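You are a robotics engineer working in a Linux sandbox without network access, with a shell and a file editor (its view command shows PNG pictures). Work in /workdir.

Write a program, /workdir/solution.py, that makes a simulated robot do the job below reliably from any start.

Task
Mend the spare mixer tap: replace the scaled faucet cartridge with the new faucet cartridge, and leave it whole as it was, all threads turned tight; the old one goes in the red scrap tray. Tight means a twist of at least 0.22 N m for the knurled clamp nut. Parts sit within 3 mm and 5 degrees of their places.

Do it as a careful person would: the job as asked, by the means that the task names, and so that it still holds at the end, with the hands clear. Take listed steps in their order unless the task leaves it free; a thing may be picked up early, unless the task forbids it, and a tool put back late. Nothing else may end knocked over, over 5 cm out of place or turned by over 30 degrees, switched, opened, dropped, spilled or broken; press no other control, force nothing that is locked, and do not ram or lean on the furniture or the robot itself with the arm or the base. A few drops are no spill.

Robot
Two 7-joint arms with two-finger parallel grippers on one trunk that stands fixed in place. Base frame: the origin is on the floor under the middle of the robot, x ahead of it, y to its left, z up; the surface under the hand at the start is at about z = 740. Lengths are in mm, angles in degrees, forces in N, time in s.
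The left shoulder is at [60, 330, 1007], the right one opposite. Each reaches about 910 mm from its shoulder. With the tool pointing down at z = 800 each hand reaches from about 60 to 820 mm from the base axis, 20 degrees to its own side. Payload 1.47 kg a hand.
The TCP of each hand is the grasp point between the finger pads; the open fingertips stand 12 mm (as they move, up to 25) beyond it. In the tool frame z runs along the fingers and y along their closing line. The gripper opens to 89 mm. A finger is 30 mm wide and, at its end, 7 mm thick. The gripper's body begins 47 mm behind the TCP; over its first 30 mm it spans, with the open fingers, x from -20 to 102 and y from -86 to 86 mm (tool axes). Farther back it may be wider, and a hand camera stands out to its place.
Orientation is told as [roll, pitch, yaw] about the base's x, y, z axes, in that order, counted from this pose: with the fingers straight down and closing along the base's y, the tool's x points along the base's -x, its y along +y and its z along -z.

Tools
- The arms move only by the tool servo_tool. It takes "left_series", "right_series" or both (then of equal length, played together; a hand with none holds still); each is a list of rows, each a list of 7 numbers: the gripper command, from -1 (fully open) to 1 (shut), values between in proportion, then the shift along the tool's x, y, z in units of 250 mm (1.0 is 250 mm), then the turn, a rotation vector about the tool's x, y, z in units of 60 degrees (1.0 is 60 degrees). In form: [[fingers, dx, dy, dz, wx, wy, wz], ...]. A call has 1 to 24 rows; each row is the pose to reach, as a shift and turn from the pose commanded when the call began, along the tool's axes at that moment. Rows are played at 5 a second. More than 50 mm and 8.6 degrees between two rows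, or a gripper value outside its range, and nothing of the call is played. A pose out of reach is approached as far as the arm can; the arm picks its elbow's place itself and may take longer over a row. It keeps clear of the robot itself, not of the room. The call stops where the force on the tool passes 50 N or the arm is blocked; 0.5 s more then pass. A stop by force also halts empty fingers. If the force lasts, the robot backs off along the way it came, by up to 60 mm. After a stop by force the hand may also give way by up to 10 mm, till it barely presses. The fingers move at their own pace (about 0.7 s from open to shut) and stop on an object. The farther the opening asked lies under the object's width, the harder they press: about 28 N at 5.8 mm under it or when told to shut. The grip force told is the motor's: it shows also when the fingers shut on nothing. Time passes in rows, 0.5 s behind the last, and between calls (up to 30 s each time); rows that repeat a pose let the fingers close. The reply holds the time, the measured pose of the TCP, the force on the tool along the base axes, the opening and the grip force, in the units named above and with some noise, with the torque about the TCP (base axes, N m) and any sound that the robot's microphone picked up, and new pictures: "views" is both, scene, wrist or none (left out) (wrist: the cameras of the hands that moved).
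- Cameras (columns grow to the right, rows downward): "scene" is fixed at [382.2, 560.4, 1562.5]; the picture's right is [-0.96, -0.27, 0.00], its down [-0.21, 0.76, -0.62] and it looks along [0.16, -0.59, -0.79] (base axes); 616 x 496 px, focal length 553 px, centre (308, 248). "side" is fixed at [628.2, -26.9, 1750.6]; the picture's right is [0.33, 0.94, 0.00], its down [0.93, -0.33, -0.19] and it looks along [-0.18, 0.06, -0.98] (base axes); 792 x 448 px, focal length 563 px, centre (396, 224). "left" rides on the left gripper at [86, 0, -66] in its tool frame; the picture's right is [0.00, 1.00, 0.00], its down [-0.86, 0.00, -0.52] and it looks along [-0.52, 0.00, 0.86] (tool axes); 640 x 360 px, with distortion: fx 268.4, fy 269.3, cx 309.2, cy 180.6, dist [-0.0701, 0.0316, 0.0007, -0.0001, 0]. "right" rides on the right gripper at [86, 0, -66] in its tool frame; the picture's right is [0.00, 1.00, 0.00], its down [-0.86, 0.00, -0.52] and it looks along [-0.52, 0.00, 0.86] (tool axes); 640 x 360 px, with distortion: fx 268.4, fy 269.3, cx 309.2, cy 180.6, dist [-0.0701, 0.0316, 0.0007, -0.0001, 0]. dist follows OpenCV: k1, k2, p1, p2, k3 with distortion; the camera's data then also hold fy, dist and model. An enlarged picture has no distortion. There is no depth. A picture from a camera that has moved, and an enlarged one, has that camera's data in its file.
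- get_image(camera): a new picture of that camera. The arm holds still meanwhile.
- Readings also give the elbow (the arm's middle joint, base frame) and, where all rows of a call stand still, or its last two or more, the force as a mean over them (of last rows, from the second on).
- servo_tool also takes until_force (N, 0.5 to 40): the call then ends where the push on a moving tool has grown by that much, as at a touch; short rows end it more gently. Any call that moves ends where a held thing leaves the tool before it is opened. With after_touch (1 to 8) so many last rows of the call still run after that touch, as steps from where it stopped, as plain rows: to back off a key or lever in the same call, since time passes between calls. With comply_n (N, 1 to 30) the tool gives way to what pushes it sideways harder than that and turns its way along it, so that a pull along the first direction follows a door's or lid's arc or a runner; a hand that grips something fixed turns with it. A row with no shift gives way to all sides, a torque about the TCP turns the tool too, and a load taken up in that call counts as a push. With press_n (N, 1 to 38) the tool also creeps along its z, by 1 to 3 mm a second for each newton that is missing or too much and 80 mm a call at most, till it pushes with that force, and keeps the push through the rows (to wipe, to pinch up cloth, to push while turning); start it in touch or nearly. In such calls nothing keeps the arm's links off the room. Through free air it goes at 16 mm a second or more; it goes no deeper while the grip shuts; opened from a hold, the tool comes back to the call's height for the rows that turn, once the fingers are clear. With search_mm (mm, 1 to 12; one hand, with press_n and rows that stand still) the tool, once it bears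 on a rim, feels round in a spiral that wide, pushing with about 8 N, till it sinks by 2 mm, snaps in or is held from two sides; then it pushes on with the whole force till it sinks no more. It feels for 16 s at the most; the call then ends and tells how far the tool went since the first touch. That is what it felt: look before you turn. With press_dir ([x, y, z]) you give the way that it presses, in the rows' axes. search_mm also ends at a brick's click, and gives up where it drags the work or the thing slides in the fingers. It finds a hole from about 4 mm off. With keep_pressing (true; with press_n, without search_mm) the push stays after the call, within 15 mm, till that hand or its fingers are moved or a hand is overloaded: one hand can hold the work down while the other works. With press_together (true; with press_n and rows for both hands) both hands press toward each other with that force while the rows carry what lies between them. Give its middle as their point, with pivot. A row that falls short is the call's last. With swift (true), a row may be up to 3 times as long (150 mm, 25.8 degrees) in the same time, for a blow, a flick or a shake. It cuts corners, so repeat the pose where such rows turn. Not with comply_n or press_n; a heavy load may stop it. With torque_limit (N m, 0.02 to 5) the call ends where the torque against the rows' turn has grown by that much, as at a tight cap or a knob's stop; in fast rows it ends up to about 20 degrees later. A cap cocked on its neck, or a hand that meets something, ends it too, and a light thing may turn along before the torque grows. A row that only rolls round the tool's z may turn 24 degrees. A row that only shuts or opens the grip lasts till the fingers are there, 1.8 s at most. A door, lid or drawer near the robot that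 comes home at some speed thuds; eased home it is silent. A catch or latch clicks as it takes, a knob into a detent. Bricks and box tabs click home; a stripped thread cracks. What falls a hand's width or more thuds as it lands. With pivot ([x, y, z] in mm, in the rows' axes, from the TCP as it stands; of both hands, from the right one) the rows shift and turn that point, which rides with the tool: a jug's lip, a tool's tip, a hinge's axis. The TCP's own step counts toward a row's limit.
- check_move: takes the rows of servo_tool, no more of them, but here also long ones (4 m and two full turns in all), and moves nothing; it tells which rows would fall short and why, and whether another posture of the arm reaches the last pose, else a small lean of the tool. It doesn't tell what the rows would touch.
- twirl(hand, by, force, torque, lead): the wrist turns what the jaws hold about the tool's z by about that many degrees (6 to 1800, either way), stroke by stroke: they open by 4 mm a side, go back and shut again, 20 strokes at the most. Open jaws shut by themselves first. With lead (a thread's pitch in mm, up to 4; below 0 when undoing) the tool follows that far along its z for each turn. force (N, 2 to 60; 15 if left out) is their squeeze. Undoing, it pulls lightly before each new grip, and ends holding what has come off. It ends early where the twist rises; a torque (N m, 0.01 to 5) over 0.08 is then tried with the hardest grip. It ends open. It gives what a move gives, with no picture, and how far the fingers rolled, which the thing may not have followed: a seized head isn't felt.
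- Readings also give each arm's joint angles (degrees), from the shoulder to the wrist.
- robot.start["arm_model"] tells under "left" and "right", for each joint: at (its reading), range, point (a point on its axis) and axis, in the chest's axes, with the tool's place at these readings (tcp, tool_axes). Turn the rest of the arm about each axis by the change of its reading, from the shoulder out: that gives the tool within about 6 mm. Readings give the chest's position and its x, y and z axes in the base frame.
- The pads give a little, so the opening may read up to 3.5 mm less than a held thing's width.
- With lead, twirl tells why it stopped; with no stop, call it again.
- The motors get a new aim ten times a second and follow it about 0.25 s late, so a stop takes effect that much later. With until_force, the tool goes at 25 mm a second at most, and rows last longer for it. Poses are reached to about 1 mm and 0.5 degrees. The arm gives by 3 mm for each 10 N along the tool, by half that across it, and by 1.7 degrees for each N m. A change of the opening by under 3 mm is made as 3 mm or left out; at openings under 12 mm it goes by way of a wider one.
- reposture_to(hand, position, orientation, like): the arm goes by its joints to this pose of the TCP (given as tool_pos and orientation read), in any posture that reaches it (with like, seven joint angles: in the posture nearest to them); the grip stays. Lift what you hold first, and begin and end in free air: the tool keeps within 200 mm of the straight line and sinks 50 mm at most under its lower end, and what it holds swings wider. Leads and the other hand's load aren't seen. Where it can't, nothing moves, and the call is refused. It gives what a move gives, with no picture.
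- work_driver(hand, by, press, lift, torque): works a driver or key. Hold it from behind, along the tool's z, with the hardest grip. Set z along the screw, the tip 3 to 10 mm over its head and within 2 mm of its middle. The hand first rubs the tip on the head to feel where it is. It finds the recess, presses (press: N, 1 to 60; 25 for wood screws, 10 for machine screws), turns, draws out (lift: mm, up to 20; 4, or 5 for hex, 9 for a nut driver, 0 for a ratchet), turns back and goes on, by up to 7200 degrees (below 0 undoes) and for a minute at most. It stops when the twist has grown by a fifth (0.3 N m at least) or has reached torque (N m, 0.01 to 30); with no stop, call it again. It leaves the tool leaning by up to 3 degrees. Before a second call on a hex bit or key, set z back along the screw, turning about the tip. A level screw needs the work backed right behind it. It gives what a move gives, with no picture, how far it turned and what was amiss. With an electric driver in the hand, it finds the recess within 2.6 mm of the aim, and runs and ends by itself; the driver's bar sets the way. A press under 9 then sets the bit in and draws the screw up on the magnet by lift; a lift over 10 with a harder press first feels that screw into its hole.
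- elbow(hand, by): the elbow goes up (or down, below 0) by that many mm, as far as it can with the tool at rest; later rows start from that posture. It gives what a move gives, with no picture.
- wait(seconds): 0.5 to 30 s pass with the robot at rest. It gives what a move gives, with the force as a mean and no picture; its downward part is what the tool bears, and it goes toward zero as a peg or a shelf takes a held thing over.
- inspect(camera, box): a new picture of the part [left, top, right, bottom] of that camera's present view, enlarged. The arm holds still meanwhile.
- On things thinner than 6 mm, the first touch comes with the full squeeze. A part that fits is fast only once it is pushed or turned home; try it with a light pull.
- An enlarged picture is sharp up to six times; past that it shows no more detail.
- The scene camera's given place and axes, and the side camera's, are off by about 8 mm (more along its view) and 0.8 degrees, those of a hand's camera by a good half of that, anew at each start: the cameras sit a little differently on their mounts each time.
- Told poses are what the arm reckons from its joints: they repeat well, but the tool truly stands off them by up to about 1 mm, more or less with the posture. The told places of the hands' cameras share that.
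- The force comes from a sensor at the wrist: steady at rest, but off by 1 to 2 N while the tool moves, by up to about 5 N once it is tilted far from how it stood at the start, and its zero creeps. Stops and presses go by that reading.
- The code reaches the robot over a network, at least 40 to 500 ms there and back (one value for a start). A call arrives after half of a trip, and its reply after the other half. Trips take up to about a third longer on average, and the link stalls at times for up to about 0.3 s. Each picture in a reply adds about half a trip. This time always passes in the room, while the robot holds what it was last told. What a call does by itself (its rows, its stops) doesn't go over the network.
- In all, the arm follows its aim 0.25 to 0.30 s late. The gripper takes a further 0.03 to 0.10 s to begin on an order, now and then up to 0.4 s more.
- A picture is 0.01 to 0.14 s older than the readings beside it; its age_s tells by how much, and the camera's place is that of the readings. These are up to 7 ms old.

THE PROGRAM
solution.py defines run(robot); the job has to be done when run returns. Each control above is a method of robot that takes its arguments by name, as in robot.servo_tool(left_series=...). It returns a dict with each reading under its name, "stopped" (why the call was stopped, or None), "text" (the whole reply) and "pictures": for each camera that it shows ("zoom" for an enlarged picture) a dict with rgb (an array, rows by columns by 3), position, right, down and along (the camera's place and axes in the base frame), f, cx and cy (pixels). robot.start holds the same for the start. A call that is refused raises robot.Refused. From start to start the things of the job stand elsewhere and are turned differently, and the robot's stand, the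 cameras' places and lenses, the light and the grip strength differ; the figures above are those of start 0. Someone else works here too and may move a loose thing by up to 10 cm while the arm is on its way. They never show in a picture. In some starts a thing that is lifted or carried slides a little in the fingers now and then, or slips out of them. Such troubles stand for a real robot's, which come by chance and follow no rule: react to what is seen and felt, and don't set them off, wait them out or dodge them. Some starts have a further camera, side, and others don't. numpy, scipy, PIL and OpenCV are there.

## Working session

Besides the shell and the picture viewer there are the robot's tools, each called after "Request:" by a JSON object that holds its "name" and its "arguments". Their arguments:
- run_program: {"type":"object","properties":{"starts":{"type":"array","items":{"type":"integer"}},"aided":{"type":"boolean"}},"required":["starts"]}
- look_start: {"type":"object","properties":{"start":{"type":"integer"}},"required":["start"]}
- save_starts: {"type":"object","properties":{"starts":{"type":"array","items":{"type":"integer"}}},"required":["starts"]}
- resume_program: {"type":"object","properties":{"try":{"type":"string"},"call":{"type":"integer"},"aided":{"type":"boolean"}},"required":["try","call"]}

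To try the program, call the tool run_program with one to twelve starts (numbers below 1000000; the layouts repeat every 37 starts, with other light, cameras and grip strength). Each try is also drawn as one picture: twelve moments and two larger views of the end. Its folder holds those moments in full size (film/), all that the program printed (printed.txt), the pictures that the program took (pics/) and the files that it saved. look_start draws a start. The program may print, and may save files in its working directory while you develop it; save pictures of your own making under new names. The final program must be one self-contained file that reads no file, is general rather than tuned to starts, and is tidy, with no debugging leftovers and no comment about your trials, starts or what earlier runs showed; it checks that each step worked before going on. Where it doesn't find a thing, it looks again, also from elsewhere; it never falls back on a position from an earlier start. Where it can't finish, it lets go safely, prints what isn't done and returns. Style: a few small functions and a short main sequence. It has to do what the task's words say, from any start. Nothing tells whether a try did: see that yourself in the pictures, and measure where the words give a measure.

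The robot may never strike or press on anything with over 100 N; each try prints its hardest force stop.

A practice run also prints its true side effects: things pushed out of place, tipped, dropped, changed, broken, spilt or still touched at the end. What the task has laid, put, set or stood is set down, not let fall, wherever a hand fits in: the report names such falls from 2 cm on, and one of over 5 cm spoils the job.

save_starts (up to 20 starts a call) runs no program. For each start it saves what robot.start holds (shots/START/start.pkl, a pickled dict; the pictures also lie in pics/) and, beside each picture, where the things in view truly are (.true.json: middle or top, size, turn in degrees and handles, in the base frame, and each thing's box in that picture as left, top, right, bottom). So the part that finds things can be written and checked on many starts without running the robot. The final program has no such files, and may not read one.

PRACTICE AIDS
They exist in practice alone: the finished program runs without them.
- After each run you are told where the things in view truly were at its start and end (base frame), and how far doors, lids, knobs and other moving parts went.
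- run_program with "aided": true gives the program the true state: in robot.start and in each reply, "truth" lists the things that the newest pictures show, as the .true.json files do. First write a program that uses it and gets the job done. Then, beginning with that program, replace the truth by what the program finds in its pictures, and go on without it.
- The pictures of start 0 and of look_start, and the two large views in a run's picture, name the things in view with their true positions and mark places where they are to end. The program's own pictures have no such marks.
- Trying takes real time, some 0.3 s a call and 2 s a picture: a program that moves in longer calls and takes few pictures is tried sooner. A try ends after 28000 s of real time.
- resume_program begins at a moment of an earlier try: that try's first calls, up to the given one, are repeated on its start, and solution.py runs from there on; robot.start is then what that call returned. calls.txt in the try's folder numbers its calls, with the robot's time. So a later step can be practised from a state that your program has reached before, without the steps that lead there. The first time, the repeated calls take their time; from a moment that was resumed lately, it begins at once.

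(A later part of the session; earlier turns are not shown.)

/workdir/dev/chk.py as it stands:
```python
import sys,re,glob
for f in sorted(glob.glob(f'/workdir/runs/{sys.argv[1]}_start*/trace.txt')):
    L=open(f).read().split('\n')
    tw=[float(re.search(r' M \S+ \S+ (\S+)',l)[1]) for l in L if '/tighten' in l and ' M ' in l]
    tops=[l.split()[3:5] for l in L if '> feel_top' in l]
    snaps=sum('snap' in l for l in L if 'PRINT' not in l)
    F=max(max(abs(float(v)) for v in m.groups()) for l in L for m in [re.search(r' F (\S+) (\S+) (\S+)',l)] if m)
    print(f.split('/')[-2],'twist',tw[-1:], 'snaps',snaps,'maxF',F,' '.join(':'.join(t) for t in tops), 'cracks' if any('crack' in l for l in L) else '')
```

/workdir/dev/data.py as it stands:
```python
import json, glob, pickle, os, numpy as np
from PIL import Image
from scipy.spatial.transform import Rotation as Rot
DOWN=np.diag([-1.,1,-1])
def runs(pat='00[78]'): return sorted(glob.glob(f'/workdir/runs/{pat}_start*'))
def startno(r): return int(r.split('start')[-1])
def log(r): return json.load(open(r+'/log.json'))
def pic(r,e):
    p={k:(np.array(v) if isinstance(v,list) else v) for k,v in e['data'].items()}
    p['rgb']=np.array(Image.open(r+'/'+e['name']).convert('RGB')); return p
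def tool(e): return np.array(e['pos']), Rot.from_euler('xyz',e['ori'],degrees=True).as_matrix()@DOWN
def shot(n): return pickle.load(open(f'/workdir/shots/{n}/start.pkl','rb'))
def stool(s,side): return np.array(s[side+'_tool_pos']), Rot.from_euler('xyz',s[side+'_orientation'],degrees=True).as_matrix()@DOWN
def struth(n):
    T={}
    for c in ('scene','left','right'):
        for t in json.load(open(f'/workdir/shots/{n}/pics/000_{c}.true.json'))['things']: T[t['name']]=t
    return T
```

```bash
cd /workdir; ls runs/017_start119 | head -100; cat runs/017_start119/printed.txt | head -60; wc runs/017_start119/trace.txt; cat dev/tr.py; cat dev/wrap.py
```

```text
calls.txt
film
film.png
log.json
p000.png
p001.png
p002.png
p003.png
p004.png
p005.png
p006.png
p007.png
p008.png
p009.png
p010.png
p011.png
p012.png
p013.png
p014.png
p015.png
p016.png
p017.png
p018.png
p019.png
p020.png
p021.png
p022.png
p023.png
p024.png
p025.png
p026.png
p027.png
p028.png
p029.png
p030.png
p031.png
p032.png
p033.png
p034.png
p035.png
p036.png
p037.png
p038.png
p039.png
p040.png
p041.png
p042.png
p043.png
p044.png
p045.png
p046.png
p047.png
p048.png
p049.png
p050.png
p051.png
p052.png
p053.png
p054.png
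p055.png
p056.png
p057.png
p058.png
p059.png
p060.png
p061.png
p062.png
p063.png
p064.png
p065.png
p066.png
p067.png
p068.png
p069.png
p070.png
p071.png
p072.png
p073.png
p074.png
p075.png
p076.png
p077.png
p078.png
p079.png
p080.png
p081.png
p082.png
p083.png
p084.png
p085.png
p086.png
p087.png
p088.png
p089.png
p090.png
p091.png
p092.png
p093.png
p094.png
p095.png
remove lever: the fingers are empty
fit lever: it had to be pushed clear
fit lever: it had to be pushed clear
fit lever: it had to be pushed clear
fit lever: cannot see the lever
fit lever: it is not on the tap
fit lever: cannot see the lever
fit lever: it is not on the tap
fit lever: cannot see the lever
fit lever: it is not on the tap
fit lever: cannot see the lever
fit lever: it is not on the tap
fit lever: cannot see the lever
fit lever: it is not on the tap
fit lever: cannot see the lever
fit lever: it is not on the tap
Stopped: 15 tries have failed. Not done: fit lever
e "solution.py", line 485, in park
    self.rise()
    ~~~~~~~~~^^
  File "solution.py", line 480, in rise
    self.move(top, 6)
    ~~~~~~~~~^^^^^^^^
  File "solution.py", line 458, in move
    if self.play(rows + rows[-1:]):
       ~~~~~~~~~^^^^^^^^^^^^^^^^^^
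  File "solution.py", line 388, in play
    reply = self.robot.servo_tool(**{self.side + '_series': series}, **options)
  File "solution.py", line 1132, in call
    if _NOW[0] > _LIMIT: raise TimeoutError('development time limit')
                         ^^^^^^^^^^^^^^^^^^^^^^^^^^^^^^^^^^^^^^^^^^^^
TimeoutError: development time limit

time 1101.3
  694 17255 86000 runs/017_start119/trace.txt
import sys,re
run=sys.argv[1]; t0=float(sys.argv[2]) if len(sys.argv)>2 else 0; t1=float(sys.argv[3]) if len(sys.argv)>3 else 1e9; pat=sys.argv[4] if len(sys.argv)>4 else ''
for l in open(f'/workdir/runs/{run}/trace.txt'):
    m=re.match(r'\[([\d.]+)\]',l)
    if m and t0<=float(m[1])<=t1 and re.search(pat,l):
        if re.search(r'/view . p\d+.png \| *$',l): continue
        l=re.sub(r' J( -?\d+){7}','',l); l=re.sub(r' gf [\d.]+','',l); l=re.sub(r'O (\S+) (\S+) (\S+)',lambda m:'Y '+m[3] if abs(float(m[1]))<.7 and abs(float(m[2]))<.7 else m[0],l)
        l=re.sub(r'M \S+ \S+ (\S+)',lambda m:'Mz '+m[1] if abs(float(m[1]))>.07 else '',l); l=re.sub(r'(#\d+) (?:\w+/)*(\w+/\w+)',r'\1 \2',l)
        l=re.sub(r'F (\S+) (\S+) (\S+) ',lambda m:m[0] if max(abs(float(v)) for v in m.groups())>2 else '',l)
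        l=re.sub(r'seated \{.*\}','',l); l=l.replace(' up 0.00 0.00 1.00','').replace('.0 ',' ').replace('until_force','uf')
        l=re.sub(r'stopped in row (\d+) \(\w+ hand\): (the )?',r'STOP\1 ',l); l=re.sub(r'force on the tool changed.*','force',l); l=re.sub(r'; the commanded.*','',l)
        print(l.rstrip()[:230])


# ======================================================================= development logging (not in the final file)
import json as _json, inspect as _inspect, traceback as _tb
from PIL import Image as _Image
_SHORT = {'spare faucet lever': 'lever', 'faucet dome': 'dome', 'knurled clamp nut': 'nut', 'scaled faucet cartridge': 'old',
          'new faucet cartridge': 'new', 'spare mixer tap': 'tap', 'scrap': 'tray'}
_TRUE, _PICS, _NOW = {}, [], [0.0]
_F, _LIMIT = [None], 1100
def _log(*a):
    print(f'[{_NOW[0]:.1f}]', *a, file=_F[0], flush=True)
def _r(v, n=1): return ' '.join(f'{x:.{n}f}' for x in np.ravel(v))
def _where():
    names = [f.function for f in _inspect.stack(0)[2:] if not f.function.startswith(('_', '<'))]
    return '/'.join(reversed([n for n in names if n not in ('play', 'persist', 'run', 'call')][:4]))
class _Robot:
    def __init__(s, robot):
        s.robot, s.start, s.Refused, s.n = robot, robot.start, robot.Refused, 0
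        s.note(robot.start); s.last = robot.start
    def note(s, r):
        new = ''
        for t in r.get('truth') or []:
            n = _SHORT.get(t['name'])
            if n:
                v = (t.get('centre') or t['top'], t['yaw'], t.get('tilt', 0))
                if n not in _TRUE or np.abs(np.subtract(v[0], _TRUE[n][0])).max() > .4 or abs(v[1] - _TRUE[n][1]) > 1 or abs(v[2] - _TRUE[n][2]) > 1:
                    new += f' {n}:{_r(v[0])} y{v[1]:.0f} t{v[2]:.0f}'; _TRUE[n] = v
        return new
    def __getattr__(s, name):
        def call(**kw):
            where = _where(); s.n += 1
            if _NOW[0] > _LIMIT: raise TimeoutError('development time limit')
            try: r = getattr(s.robot, name)(**kw)
            except s.Refused as e:
                _log(where, name, 'REFUSED', e); raise
            if name == 'get_image':
                new = s.note(r); k = kw['camera']; p = r['pictures'][k]; f = f'p{len(_PICS):03d}.png'; _Image.fromarray(p['rgb']).save(f); l = s.last
                _log(f'#{s.n}', where, k[0], f, '|', new)
                _PICS.append(dict(name=f, tag=where, side=k, pos=list(l[k + '_tool_pos']), ori=list(l[k + '_orientation']), gap=l[k + '_finger_gap'], truth=dict(_TRUE), time=l['time'],
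                                  data={q: (v.tolist() if isinstance(v, np.ndarray) else v) for q, v in p.items() if q != 'rgb'}))
                _json.dump(_PICS, open('log.json', 'w'))
                return r
            if 'time' not in r:
                _log(where, name, r.get('text')); return r
            s.last = r
            _NOW[0] = r['time']; new = s.note(r)
            sides = [k for k in ('left', 'right') if k + '_series' in kw or kw.get('hand') == k or kw.get('camera') == k]
            ex = [l[:130] for l in r['text'].split('\n') if l and not l.startswith(('left_', 'right_', 'chest', 'time')) and 'joints allow' not in l]
            opts = ' '.join(f'{k}={v}' for k, v in kw.items() if not k.endswith('_series') and k not in ('camera', 'hand', 'position', 'orientation', 'like'))
            for k in sides:
                g = lambda q: r[k + '_' + q]
                _log(f'#{s.n}', where, k[0], len(kw.get(k + '_series', [])), opts, f'P {_r(g("tool_pos"))} O {_r(g("orientation"))} F {_r(g("force"))} M {_r(g("moment"), 2)} gap {g("finger_gap")} gf {g("gripper_force")} J {_r(g("joint angles"), 0)} |', new, *(ex if name != 'get_image' else []))
            return r
        return call
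def _trace(f, show):
    def _g(*a, **k):
        out = f(*a, **k); _log('  >', f.__name__, show(a, out)); return out
    _g.__name__ = f.__name__
    return _g
def _pose(p): return 'None' if p is None else f'{_r(p.at)} yaw {p.yaw:.1f} up {_r(p.axes[2], 2)}'
refine_ = refine
Bench.spot = _trace(Bench.spot, lambda a, o: f'{a[2]} {o} p{len(_PICS) - 1} ' + (f'{_pose(a[0].poses[a[2]])} s{max(v.match(pieces_of(a[2], a[0].poses[a[2]])) for v in a[1]):.2f}' if a[2] in a[0].poses else ''))
Bench.verify = _trace(Bench.verify, lambda a, o: f'{a[2]} p{len(_PICS) - 1} {_pose(o)}')
feel_top = _trace(feel_top, lambda a, o: f'{a[1]} {o:.1f} seated {a[0].seated} axis {_pose(a[0].poses["tap"])}')
turned_over = _trace(turned_over, lambda a, o: f'{a[3]} {o} {_pose(a[0].poses[a[3]])}')
push_clear = _trace(push_clear, lambda a, o: f'{a[2]} {o}')
find_lug = _trace(find_lug, lambda a, o: _pose(a[0].poses['new']))
_run, _print = run, print
def print(*a, **k):
    _print(*a, **k)
    if 'file' not in k and _F[0]: _log('PRINT', *a)
def run(robot):
    _F[0] = open('trace.txt', 'w')
    try: _run(_Robot(robot))
    except Exception:
        _log(_tb.format_exc()); _print(_tb.format_exc()[-600:])
    _print('time', _NOW[0])
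```

```bash
cd /workdir; grep -n "PRINT\|  >" runs/017_start119/trace.txt | cut -c1-200 | head -120
```

```text
1:[0.0]   > spot mat True p-1 548.3 -25.8 748.0 yaw -0.2 up 0.00 0.00 1.00 s0.68
2:[0.0]   > spot tap True p-1 612.2 -23.4 748.0 yaw -179.5 up 0.00 0.00 1.00 s0.89
3:[0.0]   > spot tray True p-1 621.9 267.7 748.0 yaw 0.2 up 0.00 0.00 1.00 s0.83
4:[0.0]   > spot new True p-1 521.0 -199.9 748.0 yaw 0.0 up 0.00 0.00 1.00 s0.60
9:[11.6]   > spot tap True p0 606.5 -19.2 748.0 yaw -179.5 up 0.00 0.00 1.00 s0.96
12:[13.4]   > spot tap True p1 607.7 -18.7 748.0 yaw -179.5 up 0.00 0.00 1.00 s0.95
16:[19.6]   > feel_top lever -0.7 seated {} axis 606.5 -19.2 748.0 yaw -179.5 up 0.00 0.00 1.00
25:[33.6] PRINT remove lever: the fingers are empty
27:[33.6]   > spot lever False p2 
30:[37.6]   > spot lever False p3 
33:[42.1]   > spot lever False p4 
36:[47.5]   > spot lever False p5 
41:[56.7]   > spot lever False p6 
44:[62.0]   > spot lever True p7 537.0 -106.5 774.0 yaw 66.0 up -0.34 0.00 0.94 s0.58
47:[66.5]   > spot lever True p8 538.9 -104.6 774.0 yaw 76.0 up -0.34 0.00 0.94 s0.60
52:[77.8]   > spot tap True p9 607.0 -19.1 748.0 yaw -179.5 up 0.00 0.00 1.00 s0.83
56:[85.1]   > feel_top dome -0.4 seated {142: np.float64(-0.7000000000000455)} axis 606.5 -19.2 748.0 yaw -179.5 up 0.00 0.00 1.00
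73:[116.7]   > spot dome True p10 498.2 -347.1 748.0 yaw -122.0 up 0.00 0.00 1.00 s0.66
77:[122.4]   > spot tap True p11 608.6 -19.6 748.0 yaw -179.5 up 0.00 0.00 1.00 s0.80
81:[130.6]   > feel_top nut -0.2 seated {142: np.float64(-0.7000000000000455), 104: np.float64(-0.43846153846152447)} axis 606.7 -19.3 748.0 yaw -179.5 up 0.00 0.00 1.00
121:[209.6]   > spot nut True p12 618.4 -246.1 748.0 yaw -111.3 up 0.00 0.00 1.00 s0.70
124:[212.6]   > spot tap True p13 608.0 -19.6 748.0 yaw -179.5 up 0.00 0.00 1.00 s0.83
128:[219.5]   > feel_top old -0.5 seated {142: np.float64(-0.7000000000000455), 104: np.float64(-0.43846153846152447), 107: np.float64(-0.23076923076916955)} axis 608.4 -19.7 748.0 yaw -179.5 up 0.00 
145:[247.2]   > spot old True p14 478.2 155.5 748.0 yaw 117.8 up 0.00 0.00 1.00 s0.88
149:[255.7]   > spot old True p15 480.1 154.5 748.0 yaw 118.3 up 0.00 0.00 1.00 s0.87
154:[261.4]   > verify old p16 477.5 155.2 748.0 yaw 118.3 up 0.00 0.00 1.00
158:[266.3]   > verify old p17 477.1 155.2 748.0 yaw 117.8 up 0.00 0.00 1.00
167:[279.4]   > spot tray True p18 618.7 270.3 748.0 yaw -0.7 up 0.00 0.00 1.00 s0.86
173:[289.8]   > spot old True p19 619.7 271.3 752.0 yaw 38.4 up 0.00 0.00 1.00 s0.91
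177:[296.8]   > spot new True p20 520.0 -196.9 748.0 yaw 0.0 up 0.00 0.00 1.00 s0.53
184:[303.8]   > find_lug 519.2 -200.2 748.0 yaw 96.1 up 0.00 0.00 1.00
189:[309.6]   > verify new p23 520.1 -199.8 748.0 yaw 96.1 up 0.00 0.00 1.00
192:[313.3]   > verify new p24 520.0 -198.0 748.0 yaw 96.1 up 0.00 0.00 1.00
206:[337.4]   > spot tap True p25 606.9 -19.4 748.0 yaw -179.5 up 0.00 0.00 1.00 s0.82
210:[344.0]   > feel_top new -0.6 seated {142: np.float64(-0.7000000000000455), 104: np.float64(-0.43846153846152447), 107: np.float64(-0.23076923076916955), 84: np.float64(-0.5)} axis 608.3 -19.8 748
214:[348.2]   > spot nut True p26 618.9 -246.6 748.0 yaw -111.3 up 0.00 0.00 1.00 s0.70
218:[352.3]   > verify nut p27 617.3 -245.6 748.0 yaw -111.3 up 0.00 0.00 1.00
221:[355.9]   > verify nut p28 616.1 -244.9 748.0 yaw -111.3 up 0.00 0.00 1.00
238:[383.9]   > spot tap True p29 608.2 -19.7 748.0 yaw -179.5 up 0.00 0.00 1.00 s0.82
242:[391.8]   > feel_top nut 4.6 seated {142: np.float64(-0.7000000000000455), 104: np.float64(-0.43846153846152447), 107: np.float64(-0.23076923076916955), 84: np.float64(-0.5)} axis 608.3 -19.8 748.
276:[458.0]   > spot tap True p30 607.3 -19.3 748.0 yaw -179.5 up 0.00 0.00 1.00 s0.82
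280:[466.2]   > feel_top nut 0.3 seated {142: np.float64(-0.7000000000000455), 104: np.float64(-0.43846153846152447), 107: np.float64(-0.23076923076916955), 84: np.float64(-0.5)} axis 608.3 -19.8 748.
284:[471.1]   > spot dome True p31 498.1 -347.1 748.0 yaw -122.0 up 0.00 0.00 1.00 s0.65
288:[475.0]   > verify dome p32 497.6 -347.1 748.0 yaw -122.0 up 0.00 0.00 1.00
291:[478.7]   > verify dome p33 496.6 -345.5 748.0 yaw -122.0 up 0.00 0.00 1.00
306:[507.5]   > spot tap True p34 606.7 -19.1 748.0 yaw -179.5 up 0.00 0.00 1.00 s0.81
310:[515.0]   > feel_top dome 1.0 seated {142: np.float64(-0.7000000000000455), 104: np.float64(-0.43846153846152447), 107: np.float64(-0.23076923076916955), 84: np.float64(-0.5)} axis 608.3 -19.8 748
315:[520.4]   > spot tap True p35 607.0 -19.6 748.0 yaw -179.5 up 0.00 0.00 1.00 s0.82
318:[526.4]   > feel_top dome -0.2 seated {142: np.float64(-0.7000000000000455), 104: np.float64(-0.43846153846152447), 107: np.float64(-0.23076923076916955), 84: np.float64(-0.5)} axis 608.3 -19.8 74
322:[530.5]   > spot lever True p36 537.0 -102.9 774.0 yaw 75.5 up -0.34 0.00 0.94 s0.57
330:[557.3]   > push_clear lever True
331:[557.3] PRINT fit lever: it had to be pushed clear
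336:[565.1]   > spot tap True p37 607.4 -19.2 748.0 yaw -179.5 up 0.00 0.00 1.00 s0.81
339:[567.6]   > spot lever True p38 539.6 -102.5 774.0 yaw 69.5 up -0.34 0.00 0.94 s0.59
344:[588.1]   > push_clear lever True
345:[588.1] PRINT fit lever: it had to be pushed clear
349:[592.4]   > spot tap True p39 607.2 -19.6 748.0 yaw -179.5 up 0.00 0.00 1.00 s0.80
352:[594.9]   > spot lever True p40 540.4 -101.2 774.0 yaw 67.5 up -0.34 0.00 0.94 s0.59
359:[622.6]   > push_clear lever True
360:[622.6] PRINT fit lever: it had to be pushed clear
365:[629.6]   > spot tap True p41 606.5 -18.9 748.0 yaw -179.5 up 0.00 0.00 1.00 s0.92
368:[632.0]   > spot lever False p42 540.4 -101.2 774.0 yaw 67.5 up -0.34 0.00 0.94 s-0.08
371:[636.6]   > spot lever False p43 540.4 -101.2 774.0 yaw 67.5 up -0.34 0.00 0.94 s-0.22
375:[642.4]   > spot lever False p44 540.4 -101.2 774.0 yaw 67.5 up -0.34 0.00 0.94 s-0.19
378:[648.2]   > spot lever False p45 540.4 -101.2 774.0 yaw 67.5 up -0.34 0.00 0.94 s-1.00
381:[652.5]   > spot lever False p46 540.4 -101.2 774.0 yaw 67.5 up -0.34 0.00 0.94 s-0.12
384:[658.8]   > spot lever False p47 540.4 -101.2 774.0 yaw 67.5 up -0.34 0.00 0.94 s-1.00
388:[665.6]   > spot lever False p48 540.4 -101.2 774.0 yaw 67.5 up -0.34 0.00 0.94 s-0.04
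391:[672.6]   > spot lever False p49 540.4 -101.2 774.0 yaw 67.5 up -0.34 0.00 0.94 s-1.00
396:[681.9]   > spot lever False p50 540.4 -101.2 774.0 yaw 67.5 up -0.34 0.00 0.94 s-1.00
399:[686.2]   > spot lever False p51 540.4 -101.2 774.0 yaw 67.5 up -0.34 0.00 0.94 s-1.00
403:[690.9]   > spot lever False p52 540.4 -101.2 774.0 yaw 67.5 up -0.34 0.00 0.94 s-1.00
404:[690.9] PRINT fit lever: cannot see the lever
409:[700.5]   > spot tap True p53 607.1 -19.1 748.0 yaw -179.5 up 0.00 0.00 1.00 s0.92
412:[705.0] PRINT fit lever: it is not on the tap
415:[706.5]   > spot lever True p54 551.8 -119.4 774.0 yaw 62.0 up -0.34 0.00 0.94 s0.57
418:[710.7]   > spot lever False p55 551.8 -119.4 774.0 yaw 62.0 up -0.34 0.00 0.94 s0.35
421:[715.6]   > spot lever False p56 551.8 -119.4 774.0 yaw 62.0 up -0.34 0.00 0.94 s0.47
424:[720.9]   > spot lever False p57 551.8 -119.4 774.0 yaw 62.0 up -0.34 0.00 0.94 s0.20
427:[726.7]   > spot lever False p58 551.8 -119.4 774.0 yaw 62.0 up -0.34 0.00 0.94 s0.11
432:[736.6]   > spot lever False p59 551.8 -119.4 774.0 yaw 62.0 up -0.34 0.00 0.94 s-1.00
435:[742.8]   > spot lever False p60 551.8 -119.4 774.0 yaw 62.0 up -0.34 0.00 0.94 s0.18
438:[748.5]   > spot lever False p61 551.8 -119.4 774.0 yaw 62.0 up -0.34 0.00 0.94 s0.00
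443:[757.5]   > spot lever False p62 551.8 -119.4 774.0 yaw 62.0 up -0.34 0.00 0.94 s-1.00
446:[760.4]   > spot lever False p63 551.8 -119.4 774.0 yaw 62.0 up -0.34 0.00 0.94 s-1.00
451:[767.1]   > spot lever False p64 551.8 -119.4 774.0 yaw 62.0 up -0.34 0.00 0.94 s-1.00
454:[770.0]   > spot lever False p65 551.8 -119.4 774.0 yaw 62.0 up -0.34 0.00 0.94 s-1.00
455:[770.0] PRINT fit lever: cannot see the lever
460:[777.6]   > spot tap True p66 607.4 -18.6 748.0 yaw -179.3 up 0.00 0.00 1.00 s0.91
463:[782.2] PRINT fit lever: it is not on the tap
466:[783.6]   > spot lever True p67 551.8 -119.9 774.0 yaw 62.5 up -0.34 0.00 0.94 s0.58
469:[788.2]   > spot lever False p68 551.8 -119.9 774.0 yaw 62.5 up -0.34 0.00 0.94 s0.34
472:[792.9]   > spot lever False p69 551.8 -119.9 774.0 yaw 62.5 up -0.34 0.00 0.94 s0.48
475:[797.4]   > spot lever False p70 551.8 -119.9 774.0 yaw 62.5 up -0.34 0.00 0.94 s0.21
478:[803.8]   > spot lever False p71 551.8 -119.9 774.0 yaw 62.5 up -0.34 0.00 0.94 s0.03
483:[814.6]   > spot lever False p72 551.8 -119.9 774.0 yaw 62.5 up -0.34 0.00 0.94 s-1.00
486:[820.0]   > spot lever False p73 551.8 -119.9 774.0 yaw 62.5 up -0.34 0.00 0.94 s0.18
489:[825.6]   > spot lever False p74 551.8 -119.9 774.0 yaw 62.5 up -0.34 0.00 0.94 s0.00
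494:[836.3]   > spot lever False p75 551.8 -119.9 774.0 yaw 62.5 up -0.34 0.00 0.94 s-1.00
497:[839.2]   > spot lever False p76 551.8 -119.9 774.0 yaw 62.5 up -0.34 0.00 0.94 s-0.00
502:[846.8]   > spot lever False p77 551.8 -119.9 774.0 yaw 62.5 up -0.34 0.00 0.94 s-1.00
505:[849.8]   > spot lever False p78 551.8 -119.9 774.0 yaw 62.5 up -0.34 0.00 0.94 s-1.00
506:[849.8] PRINT fit lever: cannot see the lever
511:[859.1]   > spot tap True p79 607.6 -19.2 748.0 yaw -179.3 up 0.00 0.00 1.00 s0.91
514:[863.6] PRINT fit lever: it is not on the tap
517:[865.0]   > spot lever True p80 552.1 -120.0 774.0 yaw 62.5 up -0.34 0.00 0.94 s0.57
520:[869.8]   > spot lever False p81 552.1 -120.0 774.0 yaw 62.5 up -0.34 0.00 0.94 s0.35
523:[874.7]   > spot lever False p82 552.1 -120.0 774.0 yaw 62.5 up -0.34 0.00 0.94 s0.48
526:[879.7]   > spot lever False p83 552.1 -120.0 774.0 yaw 62.5 up -0.34 0.00 0.94 s0.20
529:[885.9]   > spot lever False p84 552.1 -120.0 774.0 yaw 62.5 up -0.34 0.00 0.94 s0.12
534:[896.7]   > spot lever False p85 552.1 -120.0 774.0 yaw 62.5 up -0.34 0.00 0.94 s-1.00
537:[902.0]   > spot lever False p86 552.1 -120.0 774.0 yaw 62.5 up -0.34 0.00 0.94 s0.18
540:[907.9]   > spot lever False p87 552.1 -120.0 774.0 yaw 62.5 up -0.34 0.00 0.94 s0.00
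545:[916.9]   > spot lever False p88 552.1 -120.0 774.0 yaw 62.5 up -0.34 0.00 0.94 s-1.00
548:[919.8]   > spot lever False p89 552.1 -120.0 774.0 yaw 62.5 up -0.34 0.00 0.94 s-1.00
553:[926.7]   > spot lever False p90 552.1 -120.0 774.0 yaw 62.5 up -0.34 0.00 0.94 s-1.00
556:[929.5]   > spot lever False p91 552.1 -120.0 774.0 yaw 62.5 up -0.34 0.00 0.94 s-1.00
557:[929.5] PRINT fit lever: cannot see the lever
562:[938.8]   > spot tap True p92 607.4 -19.3 748.0 yaw -179.3 up 0.00 0.00 1.00 s0.91
565:[943.4] PRINT fit lever: it is not on the tap
```

```bash
cd /workdir; cat dev/v.py; python dev/chk.py 017
```

```text
"""helpers for runs >= 010"""
import sys; sys.path.insert(0,'/workdir'); sys.path.insert(0,'/workdir/dev')
from u import *
import final, functools
class R:
    def __init__(s,n): s.start=shot(n)
@functools.lru_cache(None)
def hand(n,side): return Hand(R(n),side)
def view(r,e,load=None):
    h=hand(startno(r),e['side']); h.pose=hpose(tool(e)); h.gap=e['gap']; h.load=None
    v=h.view({'pictures':{e['side']:pic(r,e)}}); return v
def poses(r,e):
    T=e['truth']; st=struth(startno(r)); d=np.array(st['faucet dome']['centre'][:2])
    P={'mat':level(d-[60,0],MAT,0),'tap':level(d,MAT,180),'tray':level(d+[10,290],MAT,0)}
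    for k in PARTS:
        if k in T and T[k][0][2]<800: P[k]=true_pose(k,T[k])
    return P
def bench(r,e):
    b=Bench.__new__(Bench); b.poses=poses(r,e); b.fallen=set(PARTS); b.on_tap=set(); b.needed=dict(FOUND); b.best=0; b.pushes=[]; return b
def warm(v): return cv2.applyColorMap(np.clip((v.warmth+.6)/2.4*255,0,255).astype(np.uint8),cv2.COLORMAP_TURBO)[...,::-1]
017_start119 twist [0.54] snaps 1 maxF 26.6 lever:-0.7 dome:-0.4 nut:-0.2 old:-0.5 new:-0.6 nut:4.6 nut:0.3 dome:1.0 dome:-0.2 
017_start158 twist [0.42] snaps 3 maxF 26.3 lever:-0.8 dome:-0.6 nut:-0.2 old:-0.8 new:-0.8 nut:4.3 nut:-0.3 dome:0.6 dome:-0.4 lever:0.1 lever:-1.0 
017_start196 twist [0.53] snaps 2 maxF 26.1 lever:-0.3 dome:0.2 nut:0.5 old:-0.2 new:-0.2 nut:5.0 nut:0.6 dome:1.3 dome:-0.1 lever:0.8 lever:-0.4 
017_start234 twist [0.52] snaps 3 maxF 26.4 lever:-0.1 dome:0.5 nut:0.7 old:0.0 new:0.1 nut:5.2 nut:0.8 dome:1.5 dome:0.3 lever:1.5 lever:-0.2 
017_start273 twist [0.43] snaps 2 maxF 27.2 lever:0.0 dome:0.2 nut:0.5 old:-0.1 new:0.1 nut:5.1 nut:0.5 dome:1.5 dome:-0.0 lever:1.2 lever:-0.2 
017_start312 twist [0.68] snaps 2 maxF 26.8 lever:-0.6 dome:-0.3 nut:-0.1 old:-0.6 new:-0.6 nut:4.3 nut:-0.3 dome:0.7 dome:-0.2 lever:0.3 lever:-0.6 
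017_start351 twist [0.6] snaps 2 maxF 25.8 lever:-0.2 dome:0.1 nut:0.3 old:-0.2 new:-0.3 nut:4.8 nut:0.4 dome:1.6 dome:0.1 lever:0.9 lever:-0.3 
017_start389 twist [0.46] snaps 2 maxF 26.3 lever:-0.4 dome:-0.2 nut:0.3 old:-0.4 new:-0.2 nut:4.7 nut:0.2 dome:0.9 dome:0.2 lever:0.6 lever:-0.5 
017_start420 twist [0.62] snaps 2 maxF 26.2 lever:-2.5 dome:-1.9 dome:-0.8 nut:-1.6 old:-2.1 new:-2.5 nut:2.6 nut:-1.9 dome:-0.5 dome:-1.6 lever:-0.9 lever:-1.9 
017_start450 twist [0.52] snaps 2 maxF 25.7 lever:-0.2 dome:0.4 nut:0.6 old:-0.3 new:-0.1 nut:5.0 nut:0.5 dome:1.4 dome:0.2 lever:1.0 lever:0.0 
017_start504 twist [0.41] snaps 2 maxF 25.8 lever:-0.1 dome:0.2 nut:0.6 old:-0.2 new:-0.2 nut:4.8 nut:0.6 dome:1.2 dome:0.2 lever:1.0 lever:-0.1 
017_start76 twist [0.55] snaps 2 maxF 26.4 lever:-0.2 dome:0.4 nut:0.4 old:0.0 new:0.0 nut:5.1 nut:0.4 dome:1.6 dome:0.7 lever:1.1 lever:-0.2 
```

```bash
cd /workdir; cat montage.py; R=runs/017_start119; python montage.py tmp/m.png 3 620 $R/p007.png $R/p008.png $R/p036.png $R/p038.png $R/p040.png $R/p041.png $R/p042.png $R/p054.png $R/p056.png; python dev/tr.py 017_start119 526 633
```

```text
import sys
from PIL import Image, ImageDraw
def montage(files, out, cols=3, w=None, label=True):
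    ims=[Image.open(f).convert('RGB') for f in files]
    if w: ims=[i.resize((w,int(i.height*w/i.width)),Image.LANCZOS) for i in ims]
    W=max(i.width for i in ims); H=max(i.height for i in ims)
    rows=(len(ims)+cols-1)//cols
    M=Image.new('RGB',(W*cols,H*rows))
    d=ImageDraw.Draw(M)
    for k,i in enumerate(ims):
        M.paste(i,((k%cols)*W,(k//cols)*H))
        if label: d.text(((k%cols)*W+3,(k//cols)*H+3),files[k][-40:],fill=(255,255,0))
    M.save(out)
if __name__=='__main__':
    out=sys.argv[1]; cols=int(sys.argv[2]); w=int(sys.argv[3])
    montage(sys.argv[4:],out,cols,w or None)
[526.4] #269 feel_top/feel r 17 uf=4 P 607.8 -19.2 909.9 Y 0.5  gap 24.5 |  STOP17 force
[526.4]   > feel_top dome -0.2  axis 608.3 -19.8 748 yaw -179.5
[527.8] #270 rise/move r 3  P 607.9 -19.3 969.9 Y 0.5  gap 24.5 |
[530.5] #271 travel/move r 5  P 539.3 -103.9 969.7 Y -4.5  gap 24.5 |
[530.5]   > spot lever True p36 537 -102.9 774 yaw 75.5 up -0.34 0.00 0.94 s0.57
[542.9] #273 push_clear/jaws r 1  P 539.3 -103.9 969.9 Y -5  gap 0 |
[546.1] #274 travel/stroke r 12  P 538.9 -103.6 970.1 Y 86.2  gap 0 |
[547.5] #275 travel/move r 3  P 518.7 -74.6 970.2 Y 90.2  gap 0 |
[549.3] #276 travel/move r 5  P 518.8 -74.8 846.5 O 0 -19.8 89.6  gap 0 |
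[551.5] #277 push_clear/feel r 12 uf=5 P 519.2 -74.4 830.8 O -0.6 -20 89.8  gap 0 |  STOP7 force
[555.9] #278 push_clear/feel r 18 uf=8 P 553.6 -134.8 830.6 O 0 -20.1 90.1  gap 0 |
[557.3] #279 push_clear/feel r 3 uf=8 P 549.4 -128.2 830.8 O 0 -20.1 90.1  gap 0 |
[557.3]   > push_clear lever True
[557.3] PRINT fit lever: it had to be pushed clear
[559.3] #280 rise/move r 6  P 549.7 -128.2 969.9 Y 89.9  gap 0 |
[562.5] #281 travel/stroke r 12  P 549.5 -128.2 970.1 Y -7.2  gap 0 |
[565.1] #282 travel/move r 5  P 609.1 -20.2 969.3 Y -0.9  gap 0 |
[565.1]   > spot tap True p37 607.4 -19.2 748 yaw -179.5 s0.81
[567.6] #284 travel/move r 5  P 536.9 -103.8 969.1 Y -4.4  gap 0 |
[567.6]   > spot lever True p38 539.6 -102.5 774 yaw 69.5 up -0.34 0.00 0.94 s0.59
[579.6] #286 travel/move r 5  P 540.2 -99 873.4 Y -0.1  gap 0 |
[583.1] #287 push_clear/feel r 16 uf=5 P 541.7 -99.2 827.6 Y -0.1  gap 0 |  STOP14 force
[584.5] #288 push_clear/press r 3 press_n=4 P 541.9 -99.2 827.6 Y -0.1 F -2.5 -1 5.6  gap 0 |
[588.1] #289 pick_up/push_clear r 14 press_n=4 P 522.9 -166.8 810.8 Y 0  gap 0 |
[588.1]   > push_clear lever True
[588.1] PRINT fit lever: it had to be pushed clear
[590.1] #290 rise/move r 6  P 522.9 -166.5 970 Y -0.1  gap 0 |
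[592.4] #291 travel/move r 7  P 608.1 -19.9 969.7 Y -0.7  gap 0 |
[592.4]   > spot tap True p39 607.2 -19.6 748 yaw -179.5 s0.80
[594.9] #293 travel/move r 5  P 540 -102.7 969.5 Y -4.1  gap 0 |
[594.9]   > spot lever True p40 540.4 -101.2 774 yaw 67.5 up -0.34 0.00 0.94 s0.59
[609.6] #295 travel/stroke r 12  P 540 -102.7 969.8 Y 85.9  gap 0 |
[611.0] #296 travel/move r 3  P 531.9 -69.1 970.2 Y 90.1  gap 0 |
[613.6] #297 travel/move r 5  P 531.6 -68.7 859.9 O 0.1 -19.8 90.1  gap 0 |
[616.8] #298 push_clear/feel r 12 uf=5 P 531.4 -67.7 821.9 O 0.1 -19.8 90.1  gap 0 |  STOP12 force
[621.2] #299 push_clear/feel r 18 uf=8 P 549.2 -135.7 822.7 O 0 -19.9 90.1  gap 0 |
[622.6] #300 push_clear/feel r 3 uf=8 P 547.1 -127.8 821.9 O 0.1 -19.8 90.1  gap 0 |
[622.6]   > push_clear lever True
[622.6] PRINT fit lever: it had to be pushed clear
[624.6] #301 rise/move r 6  P 546.7 -128.6 970.2 Y 90  gap 0 |
[627.8] #302 travel/stroke r 12  P 546.4 -128.4 969.3 Y -7.1  gap 0 |
[629.6] #303 travel/move r 5  P 609.4 -20.5 970.6 Y -0.8  gap 0 |
[629.6]   > spot tap True p41 606.5 -18.9 748 yaw -179.5 s0.92
[632.0] #305 travel/move r 5  P 540.3 -101.3 969.8 Y -4.5  gap 0 |
[632.0]   > spot lever False p42 540.4 -101.2 774 yaw 67.5 up -0.34 0.00 0.94 s-0.08
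```

View /workdir/tmp/m.png

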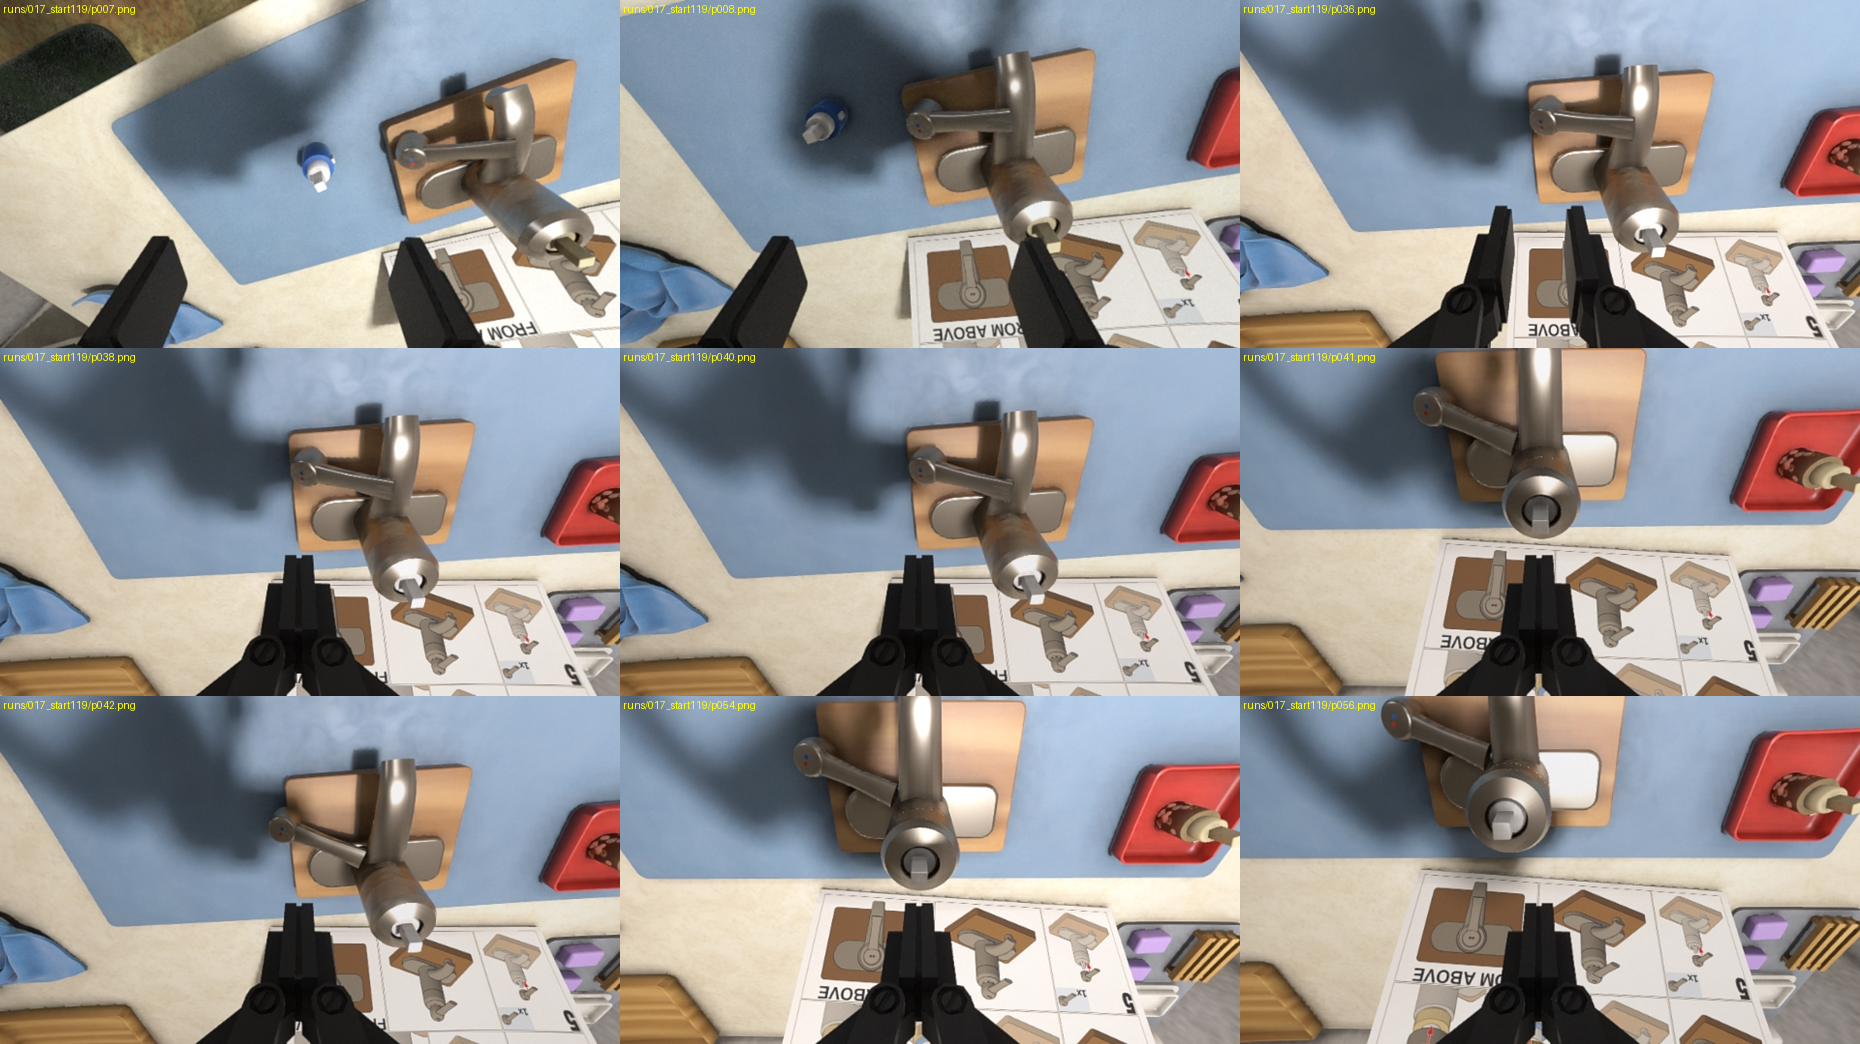

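```bash
cd /workdir; cat dev/slips.py; cat dev/mc.py; cat dev/stage.py; cat dev/plans.txt; cat dev/u.py
```

```text
import sys,re,glob
sys.path.insert(0,'/workdir/dev')
from data import *
for run in sys.argv[1:]:
  for f in sorted(glob.glob(f'/workdir/runs/{run}_start*/trace.txt')):
    n=int(f.split('/')[-2].split('start')[1]); L=open(f).read().split('\n')
    try: tap=np.array(struth(n%37)['faucet dome']['centre'][:2])
    except Exception: tap=np.zeros(2)
    for i,l in enumerate(L):
        if 'fingers are empty' in l:
            name=re.search(r'(lever|dome|nut|old|new)',l.split('PRINT')[1])[1]
            prev=[k for k in L[:i] if re.search(r' P \S+ \S+ \S+ O',k)]
            P=[np.array([float(v) for v in re.search(r' P (\S+) (\S+) (\S+)',k).groups()])-[*tap,748] for k in prev[-2:]]
            seen=[]
            for k in L[i-1:i+40]:
                m=re.search(rf' {name}:(\S+) (\S+) (\S+) y(\S+) t(\S+)',k)
                if m: seen.append(f"({float(m[1])-tap[0]:.0f},{float(m[2])-tap[1]:.0f},{float(m[3])-748:.0f} t{m[5]})")
            print(f.split('/')[-2],l.split()[0],name,prev[-1].split()[2],P[0].round(),P[1].round(),*seen[:2])
from sim import *
import collections
rng=np.random.default_rng(int(sys.argv[1])); C=collections.Counter(); bad=[]
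class Pushed(Exception): pass
for n in range(20):
    s=Sim(n); b=Bench(s); b.poses={k:s.P[k] for k in('mat','tap','tray','new')}
    w=min(b.hands,key=lambda h:max(apart(b.poses['tap'].at,h.shoulder),REACH-25)); spots={}
    for name in('lever','dome','nut'):
        w.load=name; w.width=PARTS[name].width; w.grasp=level((0,0),PARTS[name].grip,0); w.pose=w.over(b.poses['tap'].at); b.on_tap.discard(name)
        b.poses[name]=b.free_spot(w,[w]); w.load=None
    spots={k:b.poses[k] for k in('lever','dome','nut','new')}; spots['old']=b.poses['tray']; keep=dict(b.poses)
    if len(sys.argv)>2: print(n,w.side,{k:(p.at-b.poses['tap'].at)[:2].round().tolist() for k,p in spots.items()}); continue
    for k in range(12):
        name=rng.choice(['lever','lever','lever','dome','dome','nut','old','new']); order=['lever','dome','nut','old','new']; i=order.index(name)
        b.poses={q:p for q,p in keep.items() if q!=name and (q not in order[:3] or order.index(q)<i)}; b.on_tap=set(order[i+1:4])
        while True:
            u=min(1,rng.uniform(0,1.4)); xy=(keep['tap'].at*(1-u)+spots[name].at*u)[:2]+rng.normal(0,35,2)
            f=b.floor(name,xy)
            if not f: continue
            rest=RESTS[name][rng.choice(len(RESTS[name]),p={4:[.4,.45,.08,.07],3:[.7,.22,.08],2:[.4,.6]}[len(RESTS[name])])]
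            p=resting(name,xy,f,turn(rng.uniform(0,360),*rest))
            if b.room(p.place(points_of(name))+[0,0,.5],name)>0: break
        b.poses[name]=p; res='fail'; p0=p; b.pushes=[]
        for tries in range(6):
            p=b.poses[name]; h=w if apart(p.at,w.shoulder)<=max(REACH+10,apart(p.at,w.other.shoulder)) else w.other
            G,wd=grasps(name,p)
            rm=max(b.elbow_room(h,name,p.then(g),wd+PLAY) for g in G); lean=b.room(p.place(points_of(name)),name)<3 and len(b.pushes)<3
            if rm>=4 and not lean: res=f'ok{tries}'; break
            calls=[]; h.jaws=lambda *a:0; h.travel=lambda t,*a:setattr(h,'pose',t); h.feel=lambda at,*a:(calls.append(at-h.pose.at),setattr(h,'pose',h.pose._replace(at=at)))
            t=time.time(); push_clear(b,h,name); C['cpu']=max(C['cpu'],round(time.time()-t))
            if not calls: res=f'nopush{tries}' if rm<1 else 'ok-nopush'; break
            m=p.place(middle_of(name))+calls[1]*55/70; b.poses[name]=resting(name,m,b.floor(name,m) or MAT,p.axes)
        C[res]+=1
        if 'ok' not in res: print(n,name,res,(p0.place(middle_of(name))-keep['tap'].at).round(),round(p0.upright),round(p0.yaw),(p.place(middle_of(name))-keep['tap'].at).round())
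print(C)
"""build solution.py = final + wrap + staged drops:  python stage.py"""
import sys; sys.path.insert(0,'/workdir/dev')
from data import *
PLANS=eval(open('/workdir/dev/plans.txt').read())
keyed={(*[round(v) for v in struth(n)['faucet dome']['centre'][:2]],round(struth(n)['new faucet cartridge']['centre'][0])):p for n,p in PLANS.items()}
code='''

# ---- development experiment: open the fingers during a carry
_PLANS = %r
_DROPS, _move, _put = [], Hand.move, put_down
def _staged(self, target, within=1.2):
    names = [f.function for f in _inspect.stack(0)]
    way = target.at - self.pose.at
    for drop in _DROPS[:1]:
        name, phase, kind, share = drop.split()
        if self.load == name and ('set_on' in names) == (phase == 'on') and 'hand_over' not in names and (
                norm(way[:2]) > 60 if kind == 'across' else kind == 'rise' and way[2] > 6 and norm(way[:2]) < 5):
            _DROPS.pop(0)
            _move(self, self.pose.moved(float(share) * way, self.bearing(self.pose.at + float(share) * way) - self.bearing(self.pose.at)), 3); self.load = None
            self.jaws(self.width + 12); self.let_go(); print('DROPPED', drop)
            raise Miss('staged')
    return _move(self, target, within)
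Hand.move = _staged
_feel = Hand.feel
def _lifted(self, at, force=4):
    for drop in _DROPS[:1]:
        name, phase, kind, share = drop.split()
        if self.load == name and kind == 'lift' and force == 25 and at[2] > self.pose.at[2] + 20:
            _DROPS.pop(0)
            _feel(self, self.pose.at + float(share) * (at - self.pose.at), force); self.load = None
            self.jaws(self.width + 12); self.let_go(); print('DROPPED', drop)
            raise Miss('staged')
    return _feel(self, at, force)
Hand.feel = _lifted
def put_down(bench, hand, pose):
    name = hand.load
    _put(bench, hand, pose)
    if _DROPS and _DROPS[0].split()[::2] == [name, 'shove']:
        x, y = map(float, _DROPS.pop(0).split()[3].split(','))
        pose = bench.poses[name]; middle = pose.place(middle_of(name)); goal = bench.poses['tap'].at + [x, y, 0]
        if name == 'lever': middle = pose.place([12, 0, 10])
        way = (goal - middle) * [1, 1, 0]; far = norm(way); way /= far
        start = level(middle - 50 * way, MAT + 6 + fingertip(0), np.degrees(np.arctan2(-way[1], -way[0])))
        hand.jaws(0); hand.travel(start.moved(50 * UP), 3); hand.feel(start.at); hand.feel(start.at + (far + 18) * way, 4); hand.feel(hand.pose.at - 8 * way)
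        print('SHOVED', name); bench.fallen.add(name); bench.locate(name)
_main = _run
def _run(robot):
    T = {t['name']: t for t in robot.start.get('truth') or []}
    if 'faucet dome' in T and 'new faucet cartridge' in T:
        key = np.array([*T['faucet dome']['centre'][:2], T['new faucet cartridge']['centre'][0]])
        _DROPS[:] = next((p for k, p in _PLANS.items() if abs(key - k).max() < 3), [])
    print('PLAN', _DROPS)
    return _main(robot)
''' % keyed
open('/workdir/solution.py','w').write(open('/workdir/final.py').read()+open('/workdir/dev/wrap.py').read()+code)
{0:['nut off lift .5','lever on across .8'],
 1:['nut off lift .3','nut off lift .9','dome on across .85'],
 2:['lever off rise .5','nut on across .8'],
 3:['dome off across .15','lever on across .75'],
 4:['nut off lift 1','nut on across 1'],
 5:['old off across .2','new on across .9'],
 6:['lever off across .45','nut off across .5'],
 7:['lever off across .3','nut off lift .6'],
 9:['dome off across .2','nut off lift .15'],
 13:['old off across .25','dome on across .7'],
 15:['nut off across .2','lever on across .85'],
 17:['nut off lift .7','old off lift .5','dome on across .9']}
import sys; sys.path.insert(0,'/workdir')
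from final import *
from data import *
import time
FL=np.diag([1.,-1,-1])
def hpose(pr): return Pose(pr[0],pr[1]@FL)
H=dict(lever=31,dome=33,nut=16,old=72,new=72)
def true_pose(name,t):
    c,yaw,tilt=t; c=np.array(c,float)
    if name=='tap': return level(c[:2]+35*np.array([-np.sin(np.radians(yaw)),np.cos(np.radians(yaw))]),MAT,yaw-90)
    if name=='tray': return level(c,MAT,yaw)
    if name=='lever':
        A=turn(yaw-90,tilt); return Pose(c-A@[33.7,0,15.5],A)
    A=turn(yaw+90,tilt); return Pose(c-A@[0,0,H[name]/2],A)
def overlay(v,pieces,size=320,warm=False,draw=True):
    pts=v.project(np.vstack([p for _,p in pieces])); c=(pts.min(0)+pts.max(0))/2; h=np.ptp(pts,axis=0).max()*.62; k=size/2/h
    A=np.array([[k,0,size/2-k*c[0]],[0,k,size/2-k*c[1]]])
    src=cv2.applyColorMap(np.clip((v.warmth+.6)/2.4*255,0,255).astype(np.uint8),cv2.COLORMAP_TURBO)[...,::-1] if warm else (255*(v.rgb/255.)**.6).astype(np.uint8)
    im=cv2.warpAffine(np.ascontiguousarray(src),A,(size,size),flags=cv2.INTER_LINEAR)
    for _,p in pieces*draw:
        cv2.polylines(im,[cv2.convexHull(np.round((v.project(p)*k+A[:,2])*16).astype(np.int32))],True,(255,0,255),1,cv2.LINE_AA,4)
    return im
def sheet(tiles,cols,out='/workdir/tmp/m.png'):
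    tiles=tiles+[tiles[0]*0]*(-len(tiles)%cols)
    Image.fromarray(np.vstack([np.hstack(tiles[i:i+cols]) for i in range(0,len(tiles),cols)])).save(out)
OFF={1:(-1.3,.2),10:(-1,.6),11:(-1,-1.1),12:(-.7,-.3),14:(0,.3),18:(2.1,-.2),2:(.4,-.5),4:(1.8,.2),6:(-1.8,.1),7:(1.1,1.1),8:(-.2,-.8),9:(-1,-.7)}
```

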